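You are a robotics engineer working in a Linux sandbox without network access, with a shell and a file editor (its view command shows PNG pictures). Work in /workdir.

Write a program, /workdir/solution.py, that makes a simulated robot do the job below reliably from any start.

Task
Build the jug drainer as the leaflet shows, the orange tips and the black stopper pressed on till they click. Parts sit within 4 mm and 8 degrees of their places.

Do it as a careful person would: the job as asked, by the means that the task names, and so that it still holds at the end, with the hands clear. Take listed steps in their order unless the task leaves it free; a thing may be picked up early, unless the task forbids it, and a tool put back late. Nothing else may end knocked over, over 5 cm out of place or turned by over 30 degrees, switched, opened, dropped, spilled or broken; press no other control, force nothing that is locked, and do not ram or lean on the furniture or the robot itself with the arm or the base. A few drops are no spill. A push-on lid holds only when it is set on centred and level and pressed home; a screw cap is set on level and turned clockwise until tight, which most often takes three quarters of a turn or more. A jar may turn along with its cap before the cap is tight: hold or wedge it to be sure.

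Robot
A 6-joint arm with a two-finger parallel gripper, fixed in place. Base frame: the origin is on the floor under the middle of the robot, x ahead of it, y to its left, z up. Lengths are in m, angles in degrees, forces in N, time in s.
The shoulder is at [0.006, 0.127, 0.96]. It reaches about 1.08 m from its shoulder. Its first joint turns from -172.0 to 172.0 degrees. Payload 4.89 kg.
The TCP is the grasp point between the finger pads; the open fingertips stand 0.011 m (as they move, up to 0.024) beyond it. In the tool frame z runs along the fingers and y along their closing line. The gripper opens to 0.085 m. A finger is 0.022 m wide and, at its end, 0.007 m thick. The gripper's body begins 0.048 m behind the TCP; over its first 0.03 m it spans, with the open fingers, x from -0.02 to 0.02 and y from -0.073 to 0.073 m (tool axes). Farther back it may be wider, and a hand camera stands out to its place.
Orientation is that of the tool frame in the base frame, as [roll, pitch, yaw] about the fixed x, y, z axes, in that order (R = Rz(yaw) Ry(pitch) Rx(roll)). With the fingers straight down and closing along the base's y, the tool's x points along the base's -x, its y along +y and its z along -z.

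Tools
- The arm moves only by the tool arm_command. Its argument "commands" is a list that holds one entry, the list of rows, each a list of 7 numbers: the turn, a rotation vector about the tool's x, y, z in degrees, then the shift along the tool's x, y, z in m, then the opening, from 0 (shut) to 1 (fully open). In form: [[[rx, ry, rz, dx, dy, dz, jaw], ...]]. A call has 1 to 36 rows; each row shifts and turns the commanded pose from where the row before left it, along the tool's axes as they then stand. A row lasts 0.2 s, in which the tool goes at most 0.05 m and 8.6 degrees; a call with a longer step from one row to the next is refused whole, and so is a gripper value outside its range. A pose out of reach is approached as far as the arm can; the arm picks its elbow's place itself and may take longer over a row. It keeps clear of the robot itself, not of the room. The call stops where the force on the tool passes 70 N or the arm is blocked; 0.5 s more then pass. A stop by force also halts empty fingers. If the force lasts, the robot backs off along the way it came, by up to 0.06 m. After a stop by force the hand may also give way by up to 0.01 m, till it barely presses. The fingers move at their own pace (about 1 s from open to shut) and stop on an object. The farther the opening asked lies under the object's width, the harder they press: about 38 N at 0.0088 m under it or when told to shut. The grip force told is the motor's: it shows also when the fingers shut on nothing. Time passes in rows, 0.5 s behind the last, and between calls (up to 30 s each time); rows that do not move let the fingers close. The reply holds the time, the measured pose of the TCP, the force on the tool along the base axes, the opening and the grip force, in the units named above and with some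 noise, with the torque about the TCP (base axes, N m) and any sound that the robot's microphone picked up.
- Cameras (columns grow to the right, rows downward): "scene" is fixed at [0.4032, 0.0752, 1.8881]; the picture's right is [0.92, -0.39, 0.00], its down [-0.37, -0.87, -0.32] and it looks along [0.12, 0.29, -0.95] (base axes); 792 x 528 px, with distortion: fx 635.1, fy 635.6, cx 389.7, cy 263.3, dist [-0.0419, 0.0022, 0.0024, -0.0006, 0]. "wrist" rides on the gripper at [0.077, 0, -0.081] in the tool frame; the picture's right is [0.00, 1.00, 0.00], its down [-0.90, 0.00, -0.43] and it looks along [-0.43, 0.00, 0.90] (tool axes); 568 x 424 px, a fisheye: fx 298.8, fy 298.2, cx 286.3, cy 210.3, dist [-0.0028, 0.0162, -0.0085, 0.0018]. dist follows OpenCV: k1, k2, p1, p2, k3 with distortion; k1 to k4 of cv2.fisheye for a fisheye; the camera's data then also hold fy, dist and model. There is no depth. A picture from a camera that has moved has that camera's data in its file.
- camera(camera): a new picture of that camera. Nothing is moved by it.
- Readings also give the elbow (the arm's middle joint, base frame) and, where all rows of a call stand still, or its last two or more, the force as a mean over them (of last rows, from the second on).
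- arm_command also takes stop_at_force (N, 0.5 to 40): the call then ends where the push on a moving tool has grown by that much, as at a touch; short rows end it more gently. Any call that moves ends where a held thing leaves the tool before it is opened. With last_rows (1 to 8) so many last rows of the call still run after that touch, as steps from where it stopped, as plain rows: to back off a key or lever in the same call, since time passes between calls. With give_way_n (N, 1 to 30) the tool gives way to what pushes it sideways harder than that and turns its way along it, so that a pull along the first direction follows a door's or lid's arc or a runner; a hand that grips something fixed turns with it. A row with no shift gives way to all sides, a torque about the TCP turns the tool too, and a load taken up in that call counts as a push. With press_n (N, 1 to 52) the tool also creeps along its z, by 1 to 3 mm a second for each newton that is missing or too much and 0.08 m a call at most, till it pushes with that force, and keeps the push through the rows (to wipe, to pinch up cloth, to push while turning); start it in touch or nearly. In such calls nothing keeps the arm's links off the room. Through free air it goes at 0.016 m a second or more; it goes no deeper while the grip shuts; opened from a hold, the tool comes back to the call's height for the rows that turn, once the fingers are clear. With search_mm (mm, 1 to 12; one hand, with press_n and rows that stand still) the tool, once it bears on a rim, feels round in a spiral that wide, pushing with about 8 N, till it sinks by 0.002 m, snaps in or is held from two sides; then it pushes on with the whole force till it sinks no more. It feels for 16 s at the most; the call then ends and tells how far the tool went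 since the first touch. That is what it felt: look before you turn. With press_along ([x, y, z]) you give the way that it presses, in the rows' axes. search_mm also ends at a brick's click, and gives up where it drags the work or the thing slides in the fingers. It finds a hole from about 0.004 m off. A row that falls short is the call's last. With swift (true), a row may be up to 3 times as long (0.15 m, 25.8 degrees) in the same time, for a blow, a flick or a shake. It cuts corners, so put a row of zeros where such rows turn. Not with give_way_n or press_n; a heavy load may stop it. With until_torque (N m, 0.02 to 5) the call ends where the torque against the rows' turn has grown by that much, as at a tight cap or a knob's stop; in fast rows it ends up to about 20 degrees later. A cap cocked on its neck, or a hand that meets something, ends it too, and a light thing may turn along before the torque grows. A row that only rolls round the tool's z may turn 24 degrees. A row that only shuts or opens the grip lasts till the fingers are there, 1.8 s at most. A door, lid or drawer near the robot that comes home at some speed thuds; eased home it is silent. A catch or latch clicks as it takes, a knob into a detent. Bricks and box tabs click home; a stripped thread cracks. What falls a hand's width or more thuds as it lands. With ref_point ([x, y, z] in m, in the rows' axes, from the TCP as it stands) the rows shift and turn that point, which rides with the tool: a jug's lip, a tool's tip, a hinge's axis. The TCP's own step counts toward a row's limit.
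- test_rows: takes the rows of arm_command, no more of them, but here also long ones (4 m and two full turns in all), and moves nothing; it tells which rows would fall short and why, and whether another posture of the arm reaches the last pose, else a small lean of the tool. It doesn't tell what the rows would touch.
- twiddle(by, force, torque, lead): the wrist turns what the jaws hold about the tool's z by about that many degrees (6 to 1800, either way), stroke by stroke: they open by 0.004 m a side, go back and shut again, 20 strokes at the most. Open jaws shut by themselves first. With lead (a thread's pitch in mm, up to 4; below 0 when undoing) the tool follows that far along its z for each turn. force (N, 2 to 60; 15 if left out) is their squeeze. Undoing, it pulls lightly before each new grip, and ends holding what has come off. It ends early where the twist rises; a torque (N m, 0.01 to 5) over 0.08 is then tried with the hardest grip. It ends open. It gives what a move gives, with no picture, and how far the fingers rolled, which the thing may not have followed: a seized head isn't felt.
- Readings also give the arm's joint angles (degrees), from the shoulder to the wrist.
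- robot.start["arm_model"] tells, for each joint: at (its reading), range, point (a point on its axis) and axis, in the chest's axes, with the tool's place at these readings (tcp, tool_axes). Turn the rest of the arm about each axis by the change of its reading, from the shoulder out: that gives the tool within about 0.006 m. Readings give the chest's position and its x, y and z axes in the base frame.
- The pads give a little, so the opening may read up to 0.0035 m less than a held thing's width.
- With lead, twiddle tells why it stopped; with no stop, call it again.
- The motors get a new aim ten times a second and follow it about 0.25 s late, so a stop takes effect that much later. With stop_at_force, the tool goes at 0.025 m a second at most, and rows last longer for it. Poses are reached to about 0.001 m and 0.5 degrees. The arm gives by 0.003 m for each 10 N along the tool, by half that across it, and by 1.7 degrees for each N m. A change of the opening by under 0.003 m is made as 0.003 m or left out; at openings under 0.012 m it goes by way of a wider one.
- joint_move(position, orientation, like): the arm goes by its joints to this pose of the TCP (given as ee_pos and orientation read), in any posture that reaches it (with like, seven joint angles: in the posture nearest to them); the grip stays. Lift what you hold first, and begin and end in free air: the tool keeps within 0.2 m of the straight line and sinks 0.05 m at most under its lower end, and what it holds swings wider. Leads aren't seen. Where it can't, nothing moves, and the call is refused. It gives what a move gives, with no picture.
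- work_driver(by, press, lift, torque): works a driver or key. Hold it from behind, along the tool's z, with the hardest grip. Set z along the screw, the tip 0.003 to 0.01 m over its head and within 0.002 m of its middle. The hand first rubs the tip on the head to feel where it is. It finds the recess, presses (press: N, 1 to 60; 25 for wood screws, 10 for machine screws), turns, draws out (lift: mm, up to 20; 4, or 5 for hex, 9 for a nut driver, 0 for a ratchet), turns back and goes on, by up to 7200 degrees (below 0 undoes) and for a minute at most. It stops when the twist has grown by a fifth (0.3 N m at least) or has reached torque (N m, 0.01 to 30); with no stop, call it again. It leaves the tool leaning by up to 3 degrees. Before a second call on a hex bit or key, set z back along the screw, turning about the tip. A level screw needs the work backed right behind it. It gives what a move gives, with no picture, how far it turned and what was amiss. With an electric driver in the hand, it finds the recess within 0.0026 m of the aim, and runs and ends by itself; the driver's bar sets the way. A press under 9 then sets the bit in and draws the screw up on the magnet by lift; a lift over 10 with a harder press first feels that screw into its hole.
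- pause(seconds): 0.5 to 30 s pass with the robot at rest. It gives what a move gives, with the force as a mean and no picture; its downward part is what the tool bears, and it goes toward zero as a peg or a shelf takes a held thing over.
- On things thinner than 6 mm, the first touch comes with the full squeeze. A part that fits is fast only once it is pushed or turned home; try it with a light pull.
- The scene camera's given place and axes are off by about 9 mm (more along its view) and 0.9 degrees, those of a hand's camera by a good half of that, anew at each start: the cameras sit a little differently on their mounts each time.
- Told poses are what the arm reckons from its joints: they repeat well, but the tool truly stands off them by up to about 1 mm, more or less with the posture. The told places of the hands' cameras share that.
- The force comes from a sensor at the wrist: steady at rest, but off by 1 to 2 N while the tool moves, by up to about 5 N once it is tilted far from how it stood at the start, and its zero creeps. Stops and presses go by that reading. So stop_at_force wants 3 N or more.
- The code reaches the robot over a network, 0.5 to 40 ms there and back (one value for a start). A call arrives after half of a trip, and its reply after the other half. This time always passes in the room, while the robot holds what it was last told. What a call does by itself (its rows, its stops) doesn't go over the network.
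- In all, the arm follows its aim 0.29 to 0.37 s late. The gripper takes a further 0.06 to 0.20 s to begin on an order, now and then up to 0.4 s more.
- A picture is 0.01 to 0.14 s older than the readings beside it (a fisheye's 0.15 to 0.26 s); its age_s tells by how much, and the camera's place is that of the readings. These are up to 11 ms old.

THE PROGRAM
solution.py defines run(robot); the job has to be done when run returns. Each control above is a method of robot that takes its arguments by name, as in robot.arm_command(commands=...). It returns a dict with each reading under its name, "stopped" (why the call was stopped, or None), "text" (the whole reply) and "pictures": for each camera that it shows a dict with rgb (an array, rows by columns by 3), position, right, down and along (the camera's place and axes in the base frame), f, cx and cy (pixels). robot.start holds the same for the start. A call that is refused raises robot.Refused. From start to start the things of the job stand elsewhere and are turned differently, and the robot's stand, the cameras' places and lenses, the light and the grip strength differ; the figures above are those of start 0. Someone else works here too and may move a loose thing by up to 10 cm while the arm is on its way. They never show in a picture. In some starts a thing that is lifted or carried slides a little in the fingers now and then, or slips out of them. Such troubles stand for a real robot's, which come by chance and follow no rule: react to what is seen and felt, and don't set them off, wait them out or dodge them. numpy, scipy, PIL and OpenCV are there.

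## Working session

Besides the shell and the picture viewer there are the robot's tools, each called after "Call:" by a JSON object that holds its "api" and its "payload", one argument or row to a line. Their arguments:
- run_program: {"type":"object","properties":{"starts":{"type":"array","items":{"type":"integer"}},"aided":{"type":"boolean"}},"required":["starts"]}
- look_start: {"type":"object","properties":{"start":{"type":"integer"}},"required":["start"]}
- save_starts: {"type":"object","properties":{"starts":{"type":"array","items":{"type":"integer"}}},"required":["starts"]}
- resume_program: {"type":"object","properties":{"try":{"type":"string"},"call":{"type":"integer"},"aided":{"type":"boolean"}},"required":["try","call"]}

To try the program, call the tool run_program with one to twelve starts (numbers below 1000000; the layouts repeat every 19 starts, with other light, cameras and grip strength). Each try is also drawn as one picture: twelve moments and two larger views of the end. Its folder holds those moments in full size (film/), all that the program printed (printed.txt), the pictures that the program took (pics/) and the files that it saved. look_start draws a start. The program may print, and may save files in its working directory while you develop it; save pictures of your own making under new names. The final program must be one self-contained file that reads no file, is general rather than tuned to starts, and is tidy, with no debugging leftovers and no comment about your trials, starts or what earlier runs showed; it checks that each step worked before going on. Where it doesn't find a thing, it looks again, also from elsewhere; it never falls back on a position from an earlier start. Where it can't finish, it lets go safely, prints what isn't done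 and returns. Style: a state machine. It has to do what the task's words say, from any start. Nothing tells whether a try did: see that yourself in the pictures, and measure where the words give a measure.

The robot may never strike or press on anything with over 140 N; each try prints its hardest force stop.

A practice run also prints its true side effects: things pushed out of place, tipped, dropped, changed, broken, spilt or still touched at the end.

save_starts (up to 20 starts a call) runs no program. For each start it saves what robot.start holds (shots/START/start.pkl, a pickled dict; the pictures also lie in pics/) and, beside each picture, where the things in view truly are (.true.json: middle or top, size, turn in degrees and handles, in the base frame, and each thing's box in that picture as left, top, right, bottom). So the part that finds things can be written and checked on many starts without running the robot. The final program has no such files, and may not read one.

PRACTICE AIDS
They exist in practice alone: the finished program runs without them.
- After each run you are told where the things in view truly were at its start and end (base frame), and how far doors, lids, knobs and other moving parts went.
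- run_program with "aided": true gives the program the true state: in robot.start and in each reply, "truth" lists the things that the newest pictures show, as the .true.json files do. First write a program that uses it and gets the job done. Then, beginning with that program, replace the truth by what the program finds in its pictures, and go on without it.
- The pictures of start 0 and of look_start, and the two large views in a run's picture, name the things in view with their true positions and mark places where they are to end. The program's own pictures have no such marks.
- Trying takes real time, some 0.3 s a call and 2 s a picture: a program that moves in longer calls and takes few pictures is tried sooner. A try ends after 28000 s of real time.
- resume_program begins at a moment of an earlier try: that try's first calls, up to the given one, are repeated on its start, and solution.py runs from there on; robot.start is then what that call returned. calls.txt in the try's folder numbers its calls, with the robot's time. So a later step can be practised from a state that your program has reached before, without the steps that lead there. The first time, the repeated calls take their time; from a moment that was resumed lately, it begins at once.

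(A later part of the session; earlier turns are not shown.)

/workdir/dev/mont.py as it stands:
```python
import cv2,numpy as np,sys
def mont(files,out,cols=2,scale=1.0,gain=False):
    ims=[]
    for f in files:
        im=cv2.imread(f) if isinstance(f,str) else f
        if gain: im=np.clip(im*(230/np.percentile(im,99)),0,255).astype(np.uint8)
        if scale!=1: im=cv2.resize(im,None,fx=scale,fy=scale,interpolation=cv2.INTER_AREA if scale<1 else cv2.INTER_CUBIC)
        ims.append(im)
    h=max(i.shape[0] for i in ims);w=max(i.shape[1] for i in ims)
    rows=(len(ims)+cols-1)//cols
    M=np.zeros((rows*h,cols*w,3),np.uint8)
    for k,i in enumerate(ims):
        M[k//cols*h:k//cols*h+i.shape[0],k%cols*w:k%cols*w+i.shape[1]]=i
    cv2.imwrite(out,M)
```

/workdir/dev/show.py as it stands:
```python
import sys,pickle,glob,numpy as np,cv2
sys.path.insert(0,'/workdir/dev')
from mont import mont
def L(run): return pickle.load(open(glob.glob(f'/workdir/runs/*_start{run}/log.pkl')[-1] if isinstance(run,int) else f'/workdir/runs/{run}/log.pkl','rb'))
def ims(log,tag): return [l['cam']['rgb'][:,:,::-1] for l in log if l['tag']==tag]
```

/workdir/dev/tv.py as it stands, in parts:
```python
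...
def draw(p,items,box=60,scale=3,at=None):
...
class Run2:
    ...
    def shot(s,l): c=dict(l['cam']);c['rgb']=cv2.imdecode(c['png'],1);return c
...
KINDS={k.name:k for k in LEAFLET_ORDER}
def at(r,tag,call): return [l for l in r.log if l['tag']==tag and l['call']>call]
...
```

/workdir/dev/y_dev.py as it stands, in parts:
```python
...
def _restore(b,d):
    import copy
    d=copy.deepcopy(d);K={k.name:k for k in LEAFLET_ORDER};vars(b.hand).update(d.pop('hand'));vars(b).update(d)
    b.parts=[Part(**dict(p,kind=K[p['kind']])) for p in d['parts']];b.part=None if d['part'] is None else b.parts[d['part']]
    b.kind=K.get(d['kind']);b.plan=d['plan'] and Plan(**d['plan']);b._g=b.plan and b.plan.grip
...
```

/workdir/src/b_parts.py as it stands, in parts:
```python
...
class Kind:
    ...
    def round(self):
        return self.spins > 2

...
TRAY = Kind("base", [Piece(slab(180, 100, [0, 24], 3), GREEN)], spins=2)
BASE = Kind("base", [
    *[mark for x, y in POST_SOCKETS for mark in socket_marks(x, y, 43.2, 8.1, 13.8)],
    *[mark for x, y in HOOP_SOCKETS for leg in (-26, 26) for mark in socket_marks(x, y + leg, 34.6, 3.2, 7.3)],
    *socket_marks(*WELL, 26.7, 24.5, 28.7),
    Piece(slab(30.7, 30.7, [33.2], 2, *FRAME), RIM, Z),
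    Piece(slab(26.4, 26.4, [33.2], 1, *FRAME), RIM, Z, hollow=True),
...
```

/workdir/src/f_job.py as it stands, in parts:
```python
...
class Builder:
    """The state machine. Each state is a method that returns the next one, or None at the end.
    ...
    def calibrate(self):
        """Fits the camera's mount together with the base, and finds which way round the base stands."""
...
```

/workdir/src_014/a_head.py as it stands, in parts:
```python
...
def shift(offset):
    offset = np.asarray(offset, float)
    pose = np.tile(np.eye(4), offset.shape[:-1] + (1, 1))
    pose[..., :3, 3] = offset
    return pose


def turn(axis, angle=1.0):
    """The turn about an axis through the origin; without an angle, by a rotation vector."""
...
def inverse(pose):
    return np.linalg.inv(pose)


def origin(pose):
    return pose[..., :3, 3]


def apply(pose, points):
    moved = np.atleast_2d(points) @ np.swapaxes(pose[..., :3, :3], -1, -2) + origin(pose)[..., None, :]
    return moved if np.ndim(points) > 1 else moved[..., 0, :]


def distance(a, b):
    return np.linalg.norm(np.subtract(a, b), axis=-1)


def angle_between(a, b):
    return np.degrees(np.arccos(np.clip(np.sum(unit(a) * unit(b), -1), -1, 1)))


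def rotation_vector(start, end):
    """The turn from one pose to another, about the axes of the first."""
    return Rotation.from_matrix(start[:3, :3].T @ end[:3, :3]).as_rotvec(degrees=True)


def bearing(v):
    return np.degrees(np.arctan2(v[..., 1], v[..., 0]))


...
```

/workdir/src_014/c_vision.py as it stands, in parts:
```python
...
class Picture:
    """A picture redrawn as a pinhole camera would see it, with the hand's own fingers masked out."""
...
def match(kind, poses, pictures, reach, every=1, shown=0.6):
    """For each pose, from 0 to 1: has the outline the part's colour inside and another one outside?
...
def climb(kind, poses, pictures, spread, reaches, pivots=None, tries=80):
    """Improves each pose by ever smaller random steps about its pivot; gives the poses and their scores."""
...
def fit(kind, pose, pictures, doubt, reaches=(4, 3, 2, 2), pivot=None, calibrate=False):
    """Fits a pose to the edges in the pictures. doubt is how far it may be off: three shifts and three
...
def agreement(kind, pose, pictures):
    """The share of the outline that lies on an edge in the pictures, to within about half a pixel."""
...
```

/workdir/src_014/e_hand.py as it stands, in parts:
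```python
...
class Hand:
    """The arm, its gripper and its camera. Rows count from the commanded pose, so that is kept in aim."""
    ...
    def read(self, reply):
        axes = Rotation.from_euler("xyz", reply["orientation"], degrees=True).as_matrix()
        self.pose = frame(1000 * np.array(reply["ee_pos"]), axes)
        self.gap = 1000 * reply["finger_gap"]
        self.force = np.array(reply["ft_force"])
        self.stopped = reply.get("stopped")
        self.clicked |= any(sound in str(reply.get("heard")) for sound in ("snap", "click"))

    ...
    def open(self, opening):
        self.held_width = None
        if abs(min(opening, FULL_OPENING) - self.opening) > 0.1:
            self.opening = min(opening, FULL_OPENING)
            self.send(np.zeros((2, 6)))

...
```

```bash
cd /workdir; ls runs/015_start22; tail -5 runs/015_start22/calls.txt; cat runs/015_start22/printed.txt | tail; python dev/v.py 015_start20 36 520
```

```text
calls.txt
film
film.png
pics
printed.txt
solution.py
138 320.8 s camera
139 322.7 s arm_command
140 322.7 s camera
141 324.7 s arm_command
142 324.7 s camera

post 0: |LOCAT36 [-292.7 72.1 84. ] tilt 2 ERR [2. -0.4 -13.2]/ 0 |PICK40 c0.3T w 16 lean 13->15 gap 16.0 [-1.6 -0. 118.2] |CARRY47 |ALIGN50 slip [-0.2 0. 2.8] [-0. 5.1 0. ] goal z 832.4 |INSER54 F z 859.3 |ALIGN56 slip [-1.2 0. -0.3] [-0.1 5.9 0. ] goal z 835.7 |INSER58 F z 859.3 > 60 {P10, S4} {went: [0.0001, 0.0006, -0.0018]} [-0.1, -1.7, 9.3] z 857.3 |ALIGN62 slip [-1.4 0.1 -0.1] [-0.2 7.1 0.1] goal z 835.6 |INSER66 F z 857.6 > 68 {P10, S4} {went: [-0.0003, 0.0004, -0.0013]} [-0.2, -2.2, 8.6] z 856.1 |SET_D70 F z 844.9 |FIND_77 |CALIB85 mount [2.4 0.9 -2.6] [-0.5 -0.3 0.3] base [454.5 372.9 710.8]
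post 0: |INSPE93
post 0: |LOCAT99 [-285.3 96.2 37.9] tilt 75 ERR [-31.6 -41.7 14.7]/ 105 |PICK103 EXC Blocked err [276.6 599. 763.3] raise Blocked |BACK_111
post 0: |LOCAT112 [-285.1 113.6 34.4] tilt 75 ERR [-22. -30.7 11.2]/ 105 |PICK120 F z 767.5 EXC Blocked err [289.5 613.8 767.5] raise Blocked |BACK_125
post 0: |LOCAT126 [-285.1 113.6 34.4] tilt 75 ERR [-22. -30.7 11.2]/ 105 |SEEK136 [-287.7 150. 23.2] tilt 106 ERR [0.1 -1.7 0. ]/ 105
post 0: |LOCAT143 [-288.2 150.7 23.3] tilt 105 ERR [0.1 -0.8 0.1]/ 105 |PICK151 c14.2F w 16 lean 15->30 gap 15.6 [-19.6 -0. 79.7] |SET_D160 EXC Blocked err [853.3 24.8 1044. ] self.carry_to(shift(30 * Z) @ self.plan.end) |BACK_163 EXC Blocked err [851. 24.2 1051.5] self.hand.rise(45, 10) |BACK_164 EXC Blocked err [850.1 23.5 1060. ] self.hand.rise(45, 10) |BACK_165 EXC Blocked err [848.1 23.2 1067.7] self.hand.rise(45, 10) |BACK_166 EXC Blocked err [845.9 23.4 1075.7] self.hand.rise(45, 10) |BACK_167 EXC Blocked err [844.2 21.9 1083.7] self.hand.rise(45, 10) |BACK_168 EXC Blocked err [841.7 23.1 1091.8] self.hand.rise(45, 10) |BACK_169 EXC Blocked err [839.8 21.6 1100. ] self.hand.rise(45, 10) |BACK_170 |GIVE_170 |SET_D170 F z 752.1
post 1: |LOCAT176 [-286.3 148.8 22.4] tilt 106 ERR [1.3 -0.5 -0.7]/ 105 |PICK187 c14.1F w 16 lean 14->30 gap 15.6 [-18.8 -0. 80.3] |SET_D196 EXC Blocked err [854.4 25.9 1039.5] self.carry_to(shift(30 * Z) @ self.plan.end) |BACK_199 EXC Blocked err [853. 25.6 1047.8] self.hand.rise(45, 10) |BACK_200 EXC Blocked err [851.2 25.1 1055.5] self.hand.rise(45, 10) |BACK_201 EXC Blocked err [849. 24.9 1063.3] self.hand.rise(45, 10) |BACK_202 EXC Blocked err [847.3 24.2 1071.5] self.hand.rise(45, 10) |BACK_203 EXC Blocked err [845.2 23.9 1079.8] self.hand.rise(45, 10) |BACK_204 EXC Blocked err [843.5 23.7 1087.4] self.hand.rise(45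, 10) |BACK_205 EXC Blocked err [841.6 23.4 1095.1] self.hand.rise(45, 10) |BACK_206 EXC Blocked err [839.1 22.9 1102.6] self.hand.rise(45, 10) |BACK_207 EXC Blocked err [837.2 22.2 1110.7] self.hand.rise(45, 10) |BACK_208 EXC Blocked err [835.3 22.2 1118.6] self.hand.rise(45, 10) |BACK_209 EXC Blocked err [832.6 21.4 1126.5] self.hand.rise(45, 10) |BACK_210 EXC Blocked err [832.1 21.6 1130.2] self.hand.rise(45, 10) |BACK_211 EXC Blocked err [830.2 21.2 1134.7] self.hand.rise(45, 10) |BACK_212 |GIVE_212 |SET_D212 F z 750.5
post 2: |LOCAT218 [-284.8 148. 23.4] tilt 105 ERR [-0.1 -0.1 0.2]/ 105 |PICK229 c13.7F w 16 lean 15->30 gap 15.6 [-17.8 0. 80.5] |SET_D238 > 240 {} {'thud, thud'} [-0.4, 0.2, 0.1] z 1039.3 DROPPED at [-18.4 105.7 328.5] EXC Slipped err [510.4 464.5 1039.3] self.carry_to(shift(30 * Z) @ self.plan.end) |RECOV240 |SEEK243 [-149.6 144.6 3.9] tilt 86 ERR [0.4 1.2 -3.3]/ 90
post 2: |LOCAT256 [-148.6 142.5 8. ] tilt 89 ERR [-0.2 -1. 0.8]/ 90 |PICK262 F z 770.5 EXC Blocked err [458.9 564. 770.5] raise Blocked |BACK_269
post 2: |LOCAT270 [-146.3 122. 8. ] tilt 90 ERR [-0. -1. 0.8]/ 90 |PICK279 c10.8T w 16 lean 30->60 gap 16.0 [-20.7 -0. 123.4] |CARRY288 |ALIGN291 slip [-1.2 0.1 -0.7] [-0.4 0.7 0.3] goal z 855.5 |INSER295 F z 855.2 > 297 {P8, } {} [2.3, -1.0, 8.3] z 854.9 |VERIF300 [-118.9 44.3 92.9] tilt 1 ERR [-0.6 -0.4 -1.3]/ 0 seat 2
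collar 2: |LOCAT306 [-289.1 6.3 13. ] tilt 0 ERR [0.3 -0.8 -0.2]/ 0 |PICK310 c0.5T w 52 lean 0->0 gap 52.1 [-0. -0. 20.8] |CARRY317 DROPPED at [-288.9 7.4 155.5] EXC Slipped err [242.2 568.9 866.3] self.carry_to(shift((self.kind.entry - self.kind.let_go + 20) * Z) @ s |RECOV318 |SEEK321 [-287.9 8.1 15.4] tilt 13 ERR [1.4 -1.3 2.2]/ 0
collar 2: ok; orange tip 2: |LOCAT357 [-290. -68.1 19.2] tilt 0 ERR [-0.4 -1.1 -0. ]/ 0 |PICK363 c0.5T w 24 lean 0->0 gap 84.7 [0. 0. 25.]
orange tip 2: |LOCAT365 [-290. -68.1 19.2] tilt 0 ERR [-27.4 -82.1 -0. ]/ 0 |SEEK369 [-322.7 11.8 12. ] tilt 178 ERR [0.7 -0.5 -7.2]/ 0
orange tip 2: |LOCAT376 [-323.4 11.2 18.8] tilt 2 ERR [-0.3 -0.5 -0.4]/ 0 |PICK380 c0.6T w 24 lean 2->0 gap 21.3 [-0. 0. 24.7] |CARRY387 |ALIGN390 slip [-0. 0. 1.4] [0. 0.2 -0. ] goal z 894.1 |INSER392 F z 901.3 > 394 {P30, } {'snap'} [-0.9, -0.8, 25.2] z 886.1 |VERIF397 [-118.1 44.9 169.4] tilt 1 ERR [0.2 -0.5 -0.8]/ 0 seat 2
hoop 0: |LOCAT403 [227.6 -71.3 53.9] tilt 2 ERR [-1.4 -0.8 0.7]/ 0 |PICK407 c0.3T w 58 lean 2->0 gap 57.6 [-0. -0. 64.4] |CARRY414 |ALIGN417 DROPPED at [-154.9 -54.4 106.2] EXC Slipped err [302.2 434.1 817. ] hand.move(goal @ plan.grip, 10) |RECOV421 |SEEK424
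hoop 0: |SURVE432
hoop 0: |SURVE453
hoop 0: |LOCAT475 [-83.9 -179.3 42.9] tilt 5 ERR [-26.8 -142.6 -22.3]/ 3 |SEEK479 [-155.7 -49.7 112.1] tilt 6 ERR [4.7 2.1 46.9]/ 3
hoop 0: |LOCAT486 [-156.9 -54.7 64.8] tilt 2 ERR [0.5 -0.8 -0.4]/ 3 |VERIF490 [-156.8 -54.7 65.3] tilt 3 ERR [0.5 -0.9 0.1]/ 3 seat 0
hoop 1: |LOCAT494 [-290.7 -181. 40.8] tilt 2 ERR [-183.4 -7.6 -24.4]/ 3 |SEEK498 [-172.7 -60.5 35.8] tilt 148 ERR [-15.2 5.2 -29.4]/ 3
hoop 1: |LOCAT505 [-172.7 -60.5 35.8] tilt 148 ERR [-15.2 5.2 -29.4]/ 3 |SEEK511 [-138.6 48.8 43. ] tilt 73 ERR [82.5 64.9 -22.2]/ 3
hoop 1: |LOCAT518 [-138.6 48.8 43. ] tilt 73 ERR [82.5 64.9 -22.2]/ 3
```

```bash
cd /workdir && python dev/v.py 015_start21 36 620; grep -h "cpu" runs/015_*/o.txt | awk '{print $2}' | sort -n | tail -5
```

```text
post 0: |LOCAT36 [-303.5 40.2 84. ] tilt 0 ERR [-0.1 0.2 1.7]/ 0 |PICK40 c0.4T w 16 lean 15->15 gap 16.0 [-1.6 -0. 118.1] |CARRY47 |ALIGN50 slip [-0.4 -0. -1.4] [0.1 0.1 -0. ] goal z 851.2 |INSER52 F z 849.3 > 54 {P8, } {} [-1.1, -0.5, 8.4] z 849.2 |VERIF57 [118.4 44.5 93.8] tilt 0 ERR [-0. 0.5 0.5]/ 0 seat 0
post 1: |LOCAT63 [-389.4 35. 82.7] tilt 0 ERR [0.4 0.2 0.4]/ 0 |PICK67 c0.4T w 16 lean 15->15 gap 15.6 [-1.6 0. 116.5] |CARRY74 |ALIGN77 slip [0.4 -0.1 1.4] [0.1 0. -0. ] goal z 846.8 |INSER79 F z 846.8 > 81 {P8, } {} [-1.5, -0.4, 8.5] z 846.8 |VERIF84 [0.2 45.4 93.4] tilt 0 ERR [0.3 1. 0.1]/ 0 seat 1
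post 2: |LOCAT90 [-475. 30.1 84. ] tilt 1 ERR [0.2 0.2 1.7]/ 0 |PICK94 c0.4T w 16 lean 16->15 gap 15.6 [-1.6 -0. 119. ] |CARRY101 |ALIGN104 DROPPED at [-117.5 44. 171.7] EXC Slipped err [480.3 629.4 883.4] hand.move(goal @ plan.grip, 10) |RECOV106 |SEEK109 [-118. 45.9 93.8] tilt 1 ERR [0.3 1.1 0.5]/ 0
post 2: |LOCAT121 [-117.6 45.8 93.4] tilt 0 ERR [0.4 0.7 0.1]/ 0 |VERIF125 [-117.5 45.7 93.3] tilt 0 ERR [0.5 0.6 -0. ]/ 0 seat 2
collar 0: |LOCAT129 [-299.6 -29.8 14. ] tilt 0 ERR [-0.6 0.6 1.7]/ 0 |PICK133 c0.8T w 52 lean 0->0 gap 52.0 [-0. -0. 23.3] |CARRY140 > 142 {} {'thud'} [0.3, -0.4, 0.5] z 926.5 DROPPED at [21.7 28.2 214.8] EXC Slipped err [565.9 518.6 926.5] self.carry_to(shift((self.kind.entry - self.kind.let_go + 20) * Z) @ s |RECOV142 |SEEK145 [-55.8 16.1 24.9] tilt 10 ERR [0.2 0.7 1.6]/ 0
collar 0: ok; collar 1: ok; collar 2: |LOCAT211 [-471.4 -39.9 14. ] tilt 0 ERR [-0.5 -0.2 1.7]/ 0 |PICK217 c0.8T w 52 lean 0->0 gap 50.3 [-0. 0. 23.2] |CARRY224 |ALIGN227 > 229 {} {'thud'} [1.0, 0.1, 0.2] z 914.9 DROPPED at [-117. 45.8 203.2] EXC Slipped err [481.9 630.3 914.9] hand.move(goal @ plan.grip, 10) |RECOV229 |SEEK232 [-117.3 45.7 48.4] tilt 21 ERR [-0.3 0.4 1.1]/ 0
collar 2: |LOCAT240 [-117.6 45.9 48.2] tilt 3 ERR [-0.4 0.8 0.9]/ 0 |VERIF244 [-117.7 45.7 48.5] tilt 2 ERR [-0.7 0.8 1.2]/ 0 seat 2
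orange tip 0: |LOCAT249 [-295.3 -103.7 20. ] tilt 0 ERR [-0.6 0.1 1.7]/ 0 |PICK255 c0.6T w 24 lean 0->0 gap 20.1 [0. 0. 25.8] |CARRY262 |ALIGN265 > 267 {} {'thud'} [0.9, -0.2, 0.1] z 917.1 DROPPED at [118.6 44.4 205.4] EXC Slipped err [645. 460.3 917.1] hand.move(goal @ plan.grip, 10) |RECOV267 |SEEK270 [86.6 113.2 19. ] tilt 23 ERR [-0.9 -1.8 9.7]/ 163
orange tip 0: |LOCAT281 [85.9 116.1 10.2] tilt 163 ERR [0.7 0.8 1. ]/ 163 |PICK286 |SEEK286 [85.9 115.6 11.1] tilt 163 ERR [0.3 0.4 1.8]/ 163
orange tip 0: |LOCAT293 [85.4 116.1 10.5] tilt 162 ERR [0.3 1. 1.2]/ 163 |PICK299 |SEEK299 [86.3 115.7 10.6] tilt 163 ERR [0.6 0.2 1.3]/ 163
orange tip 0: |LOCAT306 [85.5 115.8 11.3] tilt 162 ERR [0.2 0.8 2. ]/ 163 |PICK312 |SEEK312 [85.6 115. 11.1] tilt 163 ERR [-0.3 0.2 1.8]/ 163
orange tip 0: |LOCAT319 [85.4 116.2 10.4] tilt 162 ERR [0.5 1.1 1.1]/ 163 |PICK325 |SEEK325 [85.9 116.1 9.8] tilt 162 ERR [0.7 0.7 0.5]/ 163
orange tip 0: |LOCAT332 [85.4 116. 10.7] tilt 162 ERR [0.3 1. 1.4]/ 163 |PICK338 |SEEK338 [86. 115.4 12.3] tilt 164 ERR [0.3 0.2 3. ]/ 163
orange tip 0: |LOCAT345 [85.4 115.5 11.8] tilt 162 ERR [-0.1 0.6 2.6]/ 163 |PICK350 |SEEK350 [85.9 115.9 10.1] tilt 164 ERR [0.5 0.7 0.9]/ 163
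orange tip 0: |LOCAT357 [85.4 116.2 10.6] tilt 161 ERR [0.4 1.2 1.3]/ 163 |PICK363 |SEEK363 [85.8 116. 10.1] tilt 163 ERR [0.6 0.7 0.8]/ 163
orange tip 0: |LOCAT370 [85.3 115.8 10.3] tilt 163 ERR [0.1 0.9 1. ]/ 163 |PICK376 |SEEK376 [86.5 115.8 11. ] tilt 163 ERR [0.9 0.1 1.7]/ 163
orange tip 0: |LOCAT383 [85.6 116.8 10.2] tilt 160 ERR [1. 1.4 0.9]/ 163 |PICK389 |SEEK389 [86.7 114.3 17.2] tilt 17 ERR [-0. -1.2 7.9]/ 163
orange tip 0: |LOCAT396 [85.9 115.9 12. ] tilt 158 ERR [0.5 0.6 2.8]/ 163 |PICK400 |SEEK400 [86.3 115.6 11.4] tilt 165 ERR [0.6 0.2 2.2]/ 163
orange tip 0: |LOCAT407 [85.5 116.2 10.4] tilt 162 ERR [0.5 1.1 1.1]/ 163 |PICK413 |SEEK413 [86.2 115.3 12.1] tilt 165 ERR [0.3 0. 2.8]/ 163
orange tip 0: |LOCAT420 [85.5 116.4 10.9] tilt 161 ERR [0.7 1.3 1.6]/ 163 |PICK426 |SEEK426 [86.1 116.1 10.2] tilt 163 ERR [0.8 0.6 0.9]/ 163
orange tip 0: |LOCAT433 [85.6 116.3 11.4] tilt 160 ERR [0.6 1.1 2.1]/ 163 |PICK439 |SEEK439 [85.7 115.9 11.2] tilt 163 ERR [0.4 0.8 1.9]/ 163 |GIVE_446
orange tip 1: |LOCAT447 [86.5 114.2 18. ] tilt 20 ERR [-0.3 -1. 8.7]/ 163 |PICK454 |SEEK454 [86.1 115.8 10.7] tilt 163 ERR [0.6 0.4 1.4]/ 163
orange tip 1: |LOCAT461 [86.6 114.1 17.9] tilt 21 ERR [-0.3 -1.2 8.6]/ 163 |PICK468 |SEEK468 [85.3 115.4 11.2] tilt 162 ERR [-0.2 0.7 1.9]/ 163
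orange tip 1: |LOCAT475 [86.7 114.1 17.8] tilt 19 ERR [-0.2 -1.2 8.5]/ 163 |PICK482 |SEEK482 [85.9 115.3 11.9] tilt 162 ERR [0.2 0.2 2.6]/ 163
orange tip 1: |LOCAT489 [86.6 114. 17.9] tilt 20 ERR [-0.3 -1.2 8.6]/ 163 |PICK496 |SEEK496 [86.5 115.6 10.7] tilt 165 ERR [0.7 -0. 1.4]/ 163
orange tip 1: |LOCAT503 [86.4 113.9 18. ] tilt 18 ERR [-0.5 -1.2 8.7]/ 163 |PICK510 |SEEK510 [86.4 115.1 11.4] tilt 166 ERR [0.3 -0.3 2.1]/ 163
orange tip 1: |LOCAT517 [86.5 114.1 17.8] tilt 22 ERR [-0.4 -1.1 8.5]/ 163 |PICK524 |SEEK524 [86.7 114.5 17.1] tilt 14 ERR [0.1 -1. 7.8]/ 163
orange tip 1: |LOCAT531 [86.4 114.6 17.2] tilt 23 ERR [-0. -0.7 7.9]/ 163 |PICK538 c6.9T w 24 lean 12->15 gap 20.1 [-5.1 -0. 26. ] |CARRY548 > 550 {} {'thud'} [2.1, 0.2, 0.2] z 931.5 DROPPED at [20.2 62.9 219.8] EXC Slipped err [589.7 543.8 931.5] self.carry_to(shift((self.kind.entry - self.kind.let_go + 20) * Z) @ s |RECOV550 |SEEK553 [41.1 77.6 36.7] tilt 9 ERR [-0.2 0. 7.5]/ 180
orange tip 1: |LOCAT564 [41.3 77.4 31. ] tilt 180 ERR [-0.2 -0.3 1.7]/ 180 |PICK568 |SEEK568 [41.4 77.7 39.4] tilt 3 ERR [0.1 -0.1 10.1]/ 180
orange tip 1: |LOCAT575 [41.4 77.1 31. ] tilt 180 ERR [-0.3 -0.6 1.7]/ 180 |PICK579 |SEEK579 [40.6 77.5 38.1] tilt 7 ERR [-0.6 0.3 8.8]/ 180
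orange tip 1: |LOCAT586 [41.1 76.9 31. ] tilt 180 ERR [-0.7 -0.4 1.7]/ 180 |PICK590 |SEEK590 [41.2 77.7 37.7] tilt 3 ERR [0. 0. 8.4]/ 180
orange tip 1: |LOCAT597 [41.2 77.5 31. ] tilt 180 ERR [-0.2 -0.2 1.7]/ 180 |PICK601 |SEEK601 [41.1 77.5 36.8] tilt 5 ERR [-0.2 -0. 7.5]/ 180
orange tip 1: |LOCAT608 [41.6 77.2 31. ] tilt 180 ERR [-0.1 -0.6 1.7]/ 180 |PICK612 |SEEK612 [41.3 77.3 38.5] tilt 4 ERR [-0.2 -0.3 9.2]/ 180
orange tip 1: |LOCAT619 [41.5 77.6 31. ] tilt 180 ERR [0.1 -0.3 1.7]/ 180
39
39
39
41
42
```

```bash
cd /workdir && export OMP_NUM_THREADS=1 OPENBLAS_NUM_THREADS=1 && cat > dev/b.py <<'E'
# when did the base / boards truly move
import sys,pickle,numpy as np
for name in sys.argv[1:]:
    log=pickle.load(open(f'/workdir/runs/{name}/log.pkl','rb'));last=None;pc=0
    for l in log:
        for t in l['truth'] or []:
            if 'base' in t['name']:
                c=np.array(t['centre'])*1000
                if last is not None and np.linalg.norm(c-last)>1.5: print(name,'calls',pc,l['call'],l['kind'],l['seat'],(c-last).round())
                last=c;pc=l['call']
E
python dev/b.py 015_start2{0,1,3,4,5,6,7}; for s in 0 1 3 4 5 6 7; do grep -m1 mount runs/015_start2$s/o.txt; done; python dev/v.py 015_start20 0 35
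```

```text
015_start20 calls 944 953 stopper 0 [-39.  44.   0.]
015_start20 calls 1396 1405 spoon holder 0 [-127.  128.    0.]
015_start20 calls 1405 1416 spoon holder 0 [-3.  2.  0.]
015_start20 calls 1433 1435 spoon holder 0 [-2.  3.  0.]
015_start21 calls 1579 1588 stopper 0 [-101.  145.    0.]
015_start21 calls 1976 1985 spoon holder 0 [-20.  28.   0.]
015_start21 calls 1985 1987 spoon holder 0 [-1.  2.  0.]
015_start23 calls 1241 1250 stopper 0 [ 3.  1. 15.]
015_start23 calls 1250 1263 stopper 0 [ -1.   1. -15.]
015_start24 calls 974 986 hoop 2 [-2. -2.  0.]
   mount [3.2 8.1 1.8] [ 1.2 -0.6  0.4] base [458.6 371.4 696.8]
   mount [3.5 0.9 3.5] [-0.2 -0.1 -0.6] base [530.6 514.5 711.7]
   mount [-3.5  3.2 10.7] [-0.6 -0.5 -0.6] base [531.7 377.5 710.6]
   mount [-0.6 -1.   3.2] [ 0.1 -0.5 -0.4] base [424.  491.6 710.7]
   mount [-0.5 -1.8 -0.4] [ 0.   0.1 -0.5] base [418.1 492.9 711.2]
   mount [-1.1  2.7  2.9] [-0.3  0.7 -0.4] base [397.2 455.6 710.3]
   mount [-0.4 -3.8  3.2] [-0.4  0.4 -0. ] base [464.7 526.3 710.7]

 None: |FIND_0 |CALIB7 mount [3.2 8.1 1.8] [1.2 -0.6 0.4] base [458.6 371.4 696.8]
 None: |SURVE15
```

```bash
cd /workdir && export OMP_NUM_THREADS=1 OPENBLAS_NUM_THREADS=1 && cat > dev/t15.py <<'E'
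exec(open('/workdir/dev/tv.py').read())
def calib(name,show=False):
    r=Run2(name);s=[l for l in r.log if l['tag']=='state' and l['name']=='calibrate'][0];ls=at(r,'calibrate',0)[:4]
    b=Builder.__new__(Builder);b.hand=Hand.__new__(Hand);d=dict(s['snap']);d.pop('source',None);_restore(b,d)
    ps=[Picture(r.shot(l),np.eye(4),r.white,l['tool'],l['gap']) for l in ls];it=iter(ps);b.look_at=lambda *a,**k:next(it)
    t=[t for l in ls for t in l['truth'] if 'base' in t['name']][0];c=np.array(t['centre'])*1000*(1,1,0)+710*Z
    e0=origin(b.base)-c;t0=time.time();n=b.calibrate().__name__
    print(name,n,'before',e0.round(1),'after',(origin(b.base)-c).round(1),'mount',origin(b.hand.mount).round(1),rotation_vector(np.eye(4),b.hand.mount).round(1),'m %.2f a %.2f'%(match(BASE,b.base[None],ps,1.5)[0],agreement(BASE,b.base,ps)),'T %.2f'%agreement(TRAY,b.base,ps),'%.0fs'%(time.time()-t0),flush=True)
    if show: mont([draw(p,[(BASE,b.base),(TRAY,b.base)],0,1) [40:440,120:720] for p in ps],'/workdir/view/a.png',2)
if __name__=='__main__':
  for n in sys.argv[1:]: calib(n,len(sys.argv)==2)
E
python dev/t15.py 015_start20
```

```text
015_start20 survey before [ 0.2 -5.5 -2. ] after [-0.4 -0.8  0.3] mount [ 2.7  1.4 -2. ] [-0.4 -0.3  0.2] m 0.78 a 0.62 T 0.28 1s
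```

View /workdir/view/a.png

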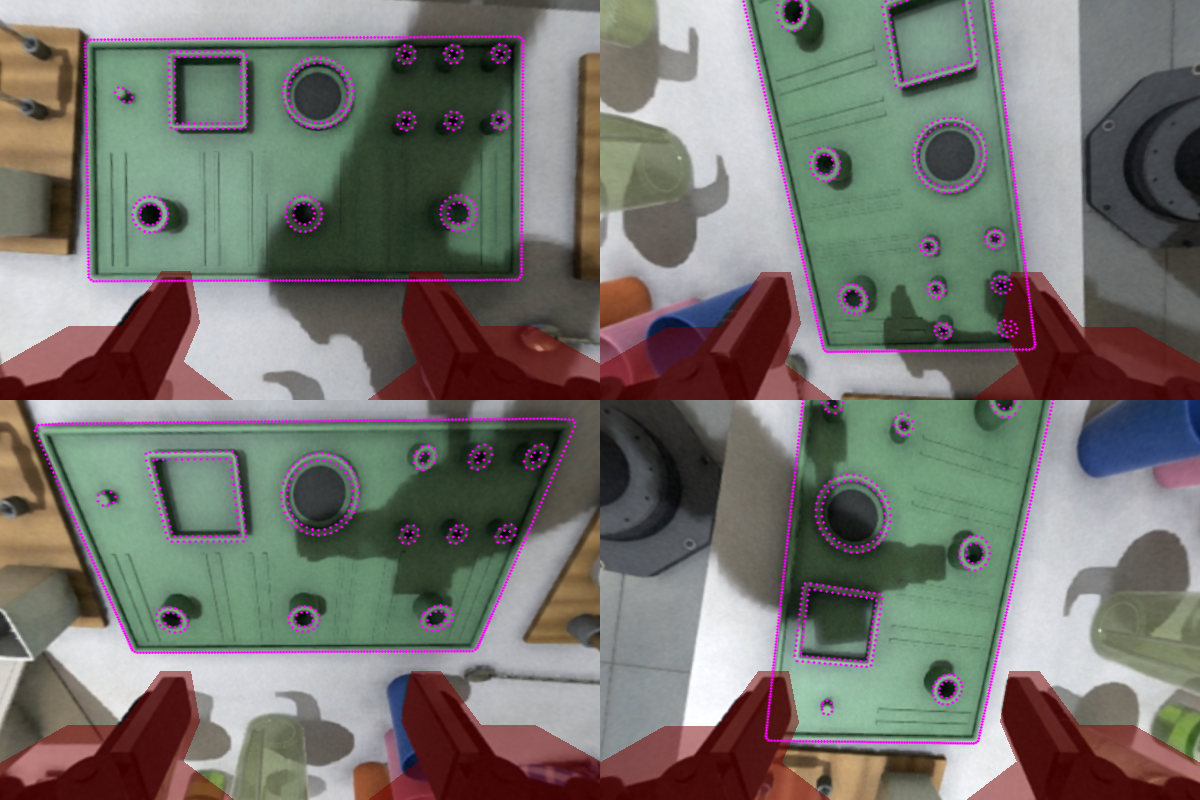

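```bash
cd /workdir && export OMP_NUM_THREADS=1 OPENBLAS_NUM_THREADS=1 && cat > dev/t16.py <<'E'
exec(open('/workdir/dev/t15.py').read().split("if __name__")[0])
import os
def data(name):
    f=f'/tmp/cal_{name}.pkl'
    if not os.path.exists(f):
        r=Run2(name);ls=at(r,'calibrate',0)[:4];t=[t for l in ls for t in l['truth'] if 'base' in t['name']][0]
        pickle.dump(([(r.shot(l),np.eye(4),r.white,l['tool'],l['gap']) for l in ls],ls[0]['base'],np.array(t['centre'])*1000*(1,1,0)+710*Z),open(f,'wb'))
    return pickle.load(open(f,'rb'))
ALL=[os.path.basename(os.path.dirname(f)) for f in sorted(glob.glob('/workdir/runs/01[2-9]*/log.pkl'))]
if __name__=='__main__':
  R=np.random.default_rng(0)
  for name in ALL:
    a,b0,c=data(name);ps=[Picture(*x) for x in a];out=[]
    for k in range(5):
        for p in ps: p.camera=p.told
        b=shift(R.normal(size=3)*3*(k>0))@b0
        tray=fit(TRAY,b,ps,[9,9,9,.01,.01,3],(16,12,8,6,4),calibrate=True);e1=origin(tray)-c
        ways=tray@turn(Z,[0,180]);ways,sc=climb(BASE,ways,ps,[2,2,2,0,0,.3],[2,2,1.5,1.5])
        base=fit(BASE,ways[sc.argmax()],ps,[5,5,5,.01,.01,1],(6,4,3,2,2,2),calibrate=True)
        out.append('%.0f>%.1f(%.2f)'%(e1[2],(origin(base)-c)[2],agreement(BASE,base,ps)))
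    print(name,(origin(b0)-c).round(0),' '.join(out),flush=True)
E
python dev/t16.py
```

```text
012_start3 [ 1.  1. -1.] -3>0.1(0.59) -3>0.1(0.59) -5>0.1(0.59) -3>0.1(0.59) -3>0.1(0.59)
012_start5 [12. -3.  1.] -3>0.4(0.63) -2>0.4(0.63) -3>0.4(0.63) -2>0.4(0.63) -3>0.4(0.63)
012_start6 [ 8.  1. -4.] -7>0.3(0.61) -7>0.3(0.61) -7>0.3(0.61) -7>0.3(0.61) 0>0.4(0.61)
012_start9 [ 3. -3. -1.] -12>0.2(0.57) -13>0.1(0.58) -12>0.2(0.57) -12>0.1(0.57) -12>0.2(0.57)
013_start3 [ 2. -0.  1.] -3>0.3(0.60) -3>0.3(0.60) -3>0.3(0.60) -3>0.2(0.60) -3>0.3(0.60)
013_start5 [13. -4.  1.] -7>0.4(0.65) -7>0.4(0.65) -7>0.4(0.65) -8>0.4(0.65) -7>0.4(0.65)
013_start6 [ 9.  1. -3.] -8>0.5(0.62) -8>0.5(0.62) -8>0.5(0.62) -8>0.5(0.62) -8>0.5(0.62)
013_start9 [ 4. -5.  4.] -11>0.2(0.58) -11>0.3(0.57) -11>0.2(0.58) -9>0.2(0.58) 2>0.4(0.58)
014_start1 [ 4. -7.  0.] 1>0.5(0.64) -3>0.5(0.65) -1>0.5(0.64) -4>0.5(0.65) 1>0.5(0.64)
014_start11 [  3. -10.   3.] 2>0.8(0.60) 0>0.8(0.61) 2>0.8(0.61) 2>0.8(0.60) 2>0.8(0.61)
014_start2 [ 8.  4. -6.] 3>0.9(0.57) 3>0.9(0.57) 3>0.9(0.57) 3>0.9(0.57) 3>0.9(0.57)
014_start4 [ 3. -2. -4.] -7>0.5(0.62) -1>0.5(0.61) -7>0.5(0.62) -7>0.5(0.62) -7>0.5(0.62)
014_start7 [  5.  -0. -10.] 1>0.5(0.61) 1>0.5(0.61) 1>0.5(0.61) -8>0.5(0.61) 1>0.5(0.61)
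014_start8 [ 1. -4.  6.] -1>1.6(0.59) -2>1.6(0.60) -1>1.6(0.60) -1>1.6(0.60) -1>1.6(0.59)
015_start20 [ 0. -5. -2.] -11>0.3(0.62) -11>0.2(0.62) -11>0.3(0.62) -4>0.3(0.62) -11>0.3(0.62)
015_start21 [-2. -4.  4.] -8>1.7(0.64) -4>1.8(0.64) -9>1.7(0.64) -5>1.8(0.64) -4>1.8(0.64)
015_start23 [-17.   0.   5.] -8>0.6(0.66) 2>0.7(0.66) 1>0.7(0.66) -8>0.6(0.66) -8>0.6(0.66)
015_start24 [-4.  4.  0.] -5>0.7(0.61) 2>0.7(0.61) -5>0.6(0.61) 1>0.7(0.61) -5>0.7(0.61)
015_start25 [3. 1. 1.] -10>1.2(0.65) -10>1.2(0.65) -10>1.2(0.65) -10>1.2(0.65) -10>1.2(0.65)
015_start26 [-1. -5. -2.] -2>0.2(0.58) -3>0.2(0.59) -2>0.2(0.59) -4>0.2(0.59) -2>0.3(0.59)
015_start27 [ 6. -6.  1.] -10>0.7(0.65) -10>0.7(0.65) -9>0.7(0.65) -10>0.7(0.65) -10>0.7(0.65)
```

```bash
cd /workdir && python dev/v.py 015_start20 895 960; python dev/v.py 015_start20 1360 1410;  python dev/v.py 015_start21 1530 1590; python dev/v.py 015_start23 1205 1265
```

```text
stopper 0: |SEEK895 [528.9 18.4 7.2] tilt 3
stopper 0: |LOCAT903 [528.7 16.6 9.5] tilt 180 |PICK907 c16.0F w 24 lean 60->30 gap 20.7 [-23.4 0. -3.3] |SET_D914 F z 745.3
stopper 0: |LOCAT919 [572.4 1. 10.4] tilt 90 |PICK926 c5.9F w 24 lean 23->38 gap 22.0 [-17.7 0. 17.6] |SET_D933 F z 739.5
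stopper 0: |LOCAT937 [563.1 -1.4 9.5] tilt 0 |PICK942 c0.5T w 24 lean 0->0 gap 21.7 [-0. 0. 24.9] |CARRY949 |ALIGN952 slip [-0. 0. -0.2] [0. 0.1 -0. ] goal z 755.8 |INSER954 F z 769.2 > 956 {P10, S4} {went: [-0.005, -0.0009, -0.0065]} [-0.7, -1.2, 1.8] z 762.3 > 958 {P30, } {} [-4.6, -2.2, 29.6] z 756.3

spoon holder 0: |LOCAT1366 [167.2 97.4 26. ] tilt 90 ERR [-0.5 -0.1 0.8]/ 90 |PICK1374 c12.8F w 52 lean 30->48 gap 52.1 [-18.7 0. 66.3] |SET_D1383
spoon holder 0: |LOCAT1389 [687.6 -43.5 35. ] tilt 0 ERR [-1.1 -0.2 0.8]/ 0 |PICK1394 c0.2T w 52 lean 8->8 gap 52.1 [-0. 0.3 58.6] |CARRY1401 |ALIGN1404 slip [-0.7 -0. -1.7] [0. 1.8 -0. ] goal z 791.2 |INSER1406 F z 808.3 > 1408 {P10, S4} {'sank', went: [0.0031, -0.0045, -0.006]} [1.8, -3.8, 0.0] z 798.1 > 1410 {P8, } {} [3.0, -5.7, 6.9] z 796.7

hoop 2: |PICK1534 |SEEK1534 [-101.3 -47.5 37.3] tilt 79 ERR [1.6 -1.4 3.1]/ 81 |GIVE_1543
stopper 0: |LOCAT1544 [432.8 -88.6 19.7] tilt 174 |PICK1548 c14.9F w 24 lean 54->30 gap 85.3 [-20.8 0. -1.8]
stopper 0: |LOCAT1550 [434.7 -88.5 18.5] tilt 0 |PICK1554 c0.6T w 24 lean 0->0 gap 20.4 [0. -0. 24.4] |CARRY1561 DROPPED at [436.9 -85.3 75.6] EXC Slipped err [773.9 143.9 787.4] self.carry_to(shift((self.kind.entry - self.kind.let_go + 20) * Z) @ s |RECOV1562 |SEEK1565 [436.4 -88.1 19.5] tilt 8
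stopper 0: |LOCAT1573 [432.2 -85.8 18.5] tilt 0 |PICK1577 c0.6T w 24 lean 0->0 gap 20.4 [0. -0. 25.2] |CARRY1584 |ALIGN1587 EXC Blocked err [593.4 373.9 787.5] hand.move(goal @ plan.grip, 10) |BACK_1589 EXC Blocked err [591.7 376.2 818.6] self.hand.rise(45, 10) |BACK_1590

stopper 0: |LOCAT1208 [598. -5.7 9.5] tilt 0 |PICK1213 c1.0T w 24 lean 8->8 gap 21.6 [-2.1 0. 26.5] |CARRY1220 |ALIGN1223 slip [0. 0. -0.] [0.1 -0.2 -0. ] goal z 757.1 |INSER1225 F z 768.0 > 1227 {P10, S4} {'sank', went: [-0.0044, -0.0059, -0.0112], 'snap'} [-1.2, 0.4, 2.0] z 756.4 |VERIF1230 [146.2 -53. 25. ] tilt 12
stopper 0: |LOCAT1235 [147.2 -56.2 29.5] tilt 0 |PICK1239 c1.0T w 24 lean 0->0 gap 24.0 [0. -0. 29.7] |CARRY1246 |ALIGN1249 slip [-0.1 0. -1.3] [0.1 1.2 0. ] goal z 761.6 |INSER1251 F z 762.8 > 1253 {P30, } {} [-5.5, -3.5, 21.3] z 758.8 |PRESS1256 |VERIF1260 [148.5 -50.6 29.3] tilt 3 seat 0
drain disc 0: |LOCAT1265 [513.1 -96.7 13. ] tilt 0 ERR [-0.4 0.3 0.6]/ 0
```

```bash
cd /workdir && cat > dev/s.py <<'E'
# one line for each step that had trouble
import sys,re
for name in sys.argv[1:]:
    t=open(f'/workdir/runs/{name}/o.txt').read();steps={};cur=None
    for l in t.split('\n'):
        m=re.match(r'([A-Z_]+) call (\d+) t=(\d+) (.*)',l)
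        if m:
            if m[1] in('CHOOSE',): continue
            cur=steps.setdefault(m[4],dict(a=m[2],s='',drop=''));cur['b']=m[2]
            cur['s']+=dict(LOCATE='l',PICK='p',CARRY='c',ALIGN='a',INSERT='i',VERIFY='v',SEEK='s',SURVEY='S',RECOVER='R',BACK_OFF='B',GIVE_UP='!',SET_DOWN='d',PRESS_HOME='h',FIND_BASE='F',CALIBRATE='',INSPECT='',NUDGE='N').get(m[1],m[1])
        elif 'Traceback' in l: cur['s']+=' CRASH '
    print(name,'; '.join('%s %s: %s'%(k,v['a'],v['s'].replace('pcaiv','=').replace('pcR','~')) for k,v in steps.items() if v['s'] not in('lpcaiv','FS')))
E
python dev/s.py 015_start2{0,1,3,4,5,6,7}
```

```text
015_start20 post 0 36: lpcaiaiaidFlpBlpBlslpdBBBBBBBB!d; post 1 176: lpdBBBBBBBBBBBBBB!d; post 2 218: lpdRslpBl=; collar 2 306: l~sl=; orange tip 2 357: lplsl=; hoop 0 403: lpcaRsSSlslv; hoop 1 494: lslslslslslslslslslslslslsls!; hoop 2 684: lslpslslslpslslslslslslslslsls!; stopper 0 875: lpdRslpdlpdlpcaihvlpslpslpslpslpslpslpslpslpslps!; drain disc 0 1099: lpdlpdlpdlpdlpdlpdlpdlpdlpdlpdlpdlpdlpdlpd!; spoon holder 0 1324: lslpdRslpdl=l=l=l=lsl=l=l=l=lsl=!
015_start21 post 2 90: lpcaRslv; collar 0 129: l~sl=; collar 2 211: lpcaRslv; orange tip 0 249: lpcaRslpslpslpslpslpslpslpslpslpslpslpslpslps!; orange tip 1 447: lpslpslpslpslpslpsl~slpslpslpslpslpslpslpcaiaiaidF!; orange tip 2 696: lpslpcaRslpBlpcaiaiaidBdFlplpdRslpdlslplplplp!; hoop 0 932: l~slpslpslpslpslpslpslpslpslpslpslpslpslps!; hoop 1 1127: lpslpslpslpslpslpslpslpslpslpslpslpslpslps!; hoop 2 1310: lpslpslpslpdRslpslpslpslpslslslpsSlpslpslps!; stopper 0 1544: lpl~slpcaBBcaBBcaiaihv; drain disc 0 1623: l~slslslslslslslslslslpBlsls!; spoon holder 0 1814: lslplplsl~slplplplpdlpBlpBl=!
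015_start23 post 1 63: l~sl=; post 2 119: l~slpslpslpslpslpslpslpslpslpslpslpslpslps!; collar 0 396: l~slpsl=; orange tip 1 522: lplsl=; hoop 0 566: l~slpBlpcaiaivlslpslpslpslpslpslpslpslpslps!; hoop 1 773: lpslpslpslpslpslpslpslpslpslpslpslpslpslps!; hoop 2 958: lpslpslpslpslpslpslpslpslpslpslpslpslpslps!; stopper 0 1147: l~slpdlpdl=lpcaihv; drain disc 0 1265: l~slslslslsSlsSlsSlslslslslsSlsSls!; spoon holder 0 1592: l~slpslpslpslpslpslpslpslpslpslpslpslpslps!
015_start24 post 1 63: lpcaiaiaiv; post 2 104: l~slv; collar 0 142: l~slpslpslpslpslpslpslpslpslpslpslpslpslps!; collar 1 363: lpslpslpslpslpslpslpslpslpslpslpslpslpslps!; collar 2 573: lpslpslpslpslpslpslpslpslpslpslpslpslpslps!; hoop 1 891: l~slpcaiaiv; hoop 2 951: lpcaiaivl=; stopper 0 1017: l~slpdlpdlpslpdlpdl=; drain disc 0 1158: l~slslpslslsSSlslslslpslsl=
015_start25 post 1 64: l~sl=; post 2 120: l~sl=; collar 2 230: l~sl=; orange tip 2 339: l~sl=; hoop 1 415: l~sl=; hoop 2 466: l~slpdRslpslpslpslpslpslpslpslpslpslpslpslps!; drain disc 0 702: l~sl=; spoon holder 0 753: l~sl=; divider 0 807: lpcaiaiv
015_start26 post 1 67: l~slv; post 2 104: l~slpslpslpslpslpslpslpslpslpslpslpslpslps!; collar 0 304: lpBlpl~sl=; collar 1 378: l~sl=; stopper 0 572: l~slpslpslpslpslpslpslpslpslpslpslpslpslps!; drain disc 0 740: l~sl~sl=; spoon holder 0 819: l~slpslpdlpdl=; divider 0 927: l~slpBl~slpslpslpslpslpslpslpslpslpslps!
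015_start27 post 1 65: lpcaiaiv; collar 0 125: l~slv; collar 1 160: lpcaRslv; collar 2 197: l~sl=; orange tip 0 248: l~slpBBl=; orange tip 1 316: l~sl=; hoop 1 423: l~sl=; drain disc 0 528: l~sl=; spoon holder 0 577: l~sl=; divider 0 634: l~slv
```

```bash
cd /workdir && export OMP_NUM_THREADS=1 OPENBLAS_NUM_THREADS=1 && cat > dev/t17.py <<'E'
# collect the cases where pick had no plan, or a dear one
exec(open('/workdir/dev/tv.py').read())
cases=[]
for name in sys.argv[1:]:
    r=Run2(name);S=[l for l in r.log if l['tag']=='state'];seen=[]
    for s,n in zip(S,S[1:]):
        if s['name']!='pick': continue
        p=n['snap']['plan'];d=s['snap'];part=d['parts'][d['part']]
        if p is None or p['cost']>4:
            m=apply(part['pose'],KINDS[part['kind']].middle)
            if any(distance(m,o)<12 for o in seen): continue
            seen.append(m);ls=[l for l in r.log if l['tag']=='locate' and l['call']<=s['call']][-2:]
            cases.append(dict(name=name,call=s['call'],snap=d,cost=p and p['cost'],pics=[(r.shot(l),r.mount,r.white,l['tool'],l['gap']) for l in ls]))
pickle.dump(cases,open('/tmp/cases_%s.pkl'%sys.argv[1][:3],'wb'));ims=[]
for i,c in enumerate(cases):
    d=c['snap'];part=d['parts'][d['part']];k=KINDS[part['kind']];T=inverse(d['kit'])@part['pose']
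    print(i,c['name'][-2:],c['call'],k.name,apply(T,k.middle).round(),'tilt %.0f head %.0f'%(angle_between(T[:3,2],Z),bearing(T[:3,2])),c['cost'] and round(c['cost'],1))
    if c['cost'] is None:
        im=draw(Picture(*c['pics'][0]),[(k,part['pose'])],100,1.45);cv2.putText(im,str(i),(5,22),0,.8,(0,0,255),2);ims.append(im)
mont(ims,'/workdir/view/a.png',5)
E
python dev/t17.py 015_start2{0,1,3,4,5,6,7}
```

```text
0 20 151 post [-288.  151.   23.] tilt 105 head 93 14.2
1 20 262 post [-149.  143.    8.] tilt 89 head 7 9.8
2 20 279 post [-146.  122.    8.] tilt 90 head 8 10.8
3 20 701 hoop [-206.  -73.   29.] tilt 118 head 101 None
4 20 745 hoop [-157.  -55.   22.] tilt 98 head -178 None
5 20 881 stopper [ 471. -129.   12.] tilt 90 head -5 5.4
6 20 907 stopper [529.  17.  10.] tilt 180 head 85 16.0
7 20 926 stopper [572.   1.  10.] tilt 90 head -20 5.9
8 20 974 stopper [159. -53.  20.] tilt 89 head 57 None
9 20 1344 spoon holder [171. 102.  26.] tilt 90 head 80 11.0
10 21 286 orange tip [ 86. 116.  10.] tilt 163 head 117 None
11 21 568 orange tip [41. 77. 31.] tilt 180 head 74 None
12 21 744 orange tip [-157.   62.   37.] tilt 178 head 91 14.5
13 21 842 orange tip [-150.   66.   57.] tilt 54 head -28 5.7
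14 21 872 orange tip [610.  10.  12.] tilt 90 head -8 7.1
15 21 901 orange tip [761.  -9.  12.] tilt 90 head -121 5.9
16 21 963 hoop [-87. -35.  25.] tilt 86 head 29 None
17 21 1382 hoop [-105.  -44.   36.] tilt 81 head 46 None
18 21 1472 hoop [-114.  -52.   25.] tilt 86 head 52 None
19 21 1548 stopper [433. -89.  20.] tilt 174 head -59 14.9
20 21 1832 spoon holder [121. -37.  46.] tilt 90 head 174 5.7
21 21 1903 spoon holder [  70. -145.   28.] tilt 89 head -69 5.5
22 23 160 post [-65.  34.  42.] tilt 103 head -14 None
23 23 428 collar [50. 63. 25.] tilt 0 head 103 None
24 23 596 hoop [173. -42.  28.] tilt 93 head -160 6.9
25 23 611 hoop [179. -65.  25.] tilt 87 head -162 6.7
26 23 661 hoop [-233. -100.    5.] tilt 90 head 74 None
27 23 1177 stopper [ 426. -102.   19.] tilt 180 head 84 17.7
28 23 1197 stopper [600.   1.  12.] tilt 90 head 103 7.6
29 23 1628 spoon holder [57. 56. 46.] tilt 90 head 106 None
30 24 175 collar [76. 38. 25.] tilt 0 head 102 None
31 24 921 hoop [232. -63.  14.] tilt 92 head 163 6.0
32 24 1051 stopper [341. -39.  20.] tilt 89 head 13 11.7
33 24 1073 stopper [599.   1.  11.] tilt 90 head 165 5.8
34 24 1203 drain disc [186. -55.  15.] tilt 129 head 176 None
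35 25 496 hoop [-75. -54.  41.] tilt 111 head -155 14.1
36 25 523 hoop [-68.  -5.  25.] tilt 89 head -112 None
37 26 140 post [-191.  -12.    8.] tilt 90 head -88 None
38 26 321 collar [-262.    6.   43.] tilt 80 head 125 11.6
39 26 600 stopper [260. -66.  18.] tilt 180 head 67 None
40 26 850 spoon holder [266.  37.  35.] tilt 90 head 14 None
41 26 886 spoon holder [569.   0.  25.] tilt 90 head -16 5.6
42 26 964 divider [267. 100.   7.] tilt 84 head -34 5.9
43 26 979 divider [255.  91.   8.] tilt 83 head -42 5.2
44 26 1010 divider [406.  90.   8.] tilt 90 head -179 None
```

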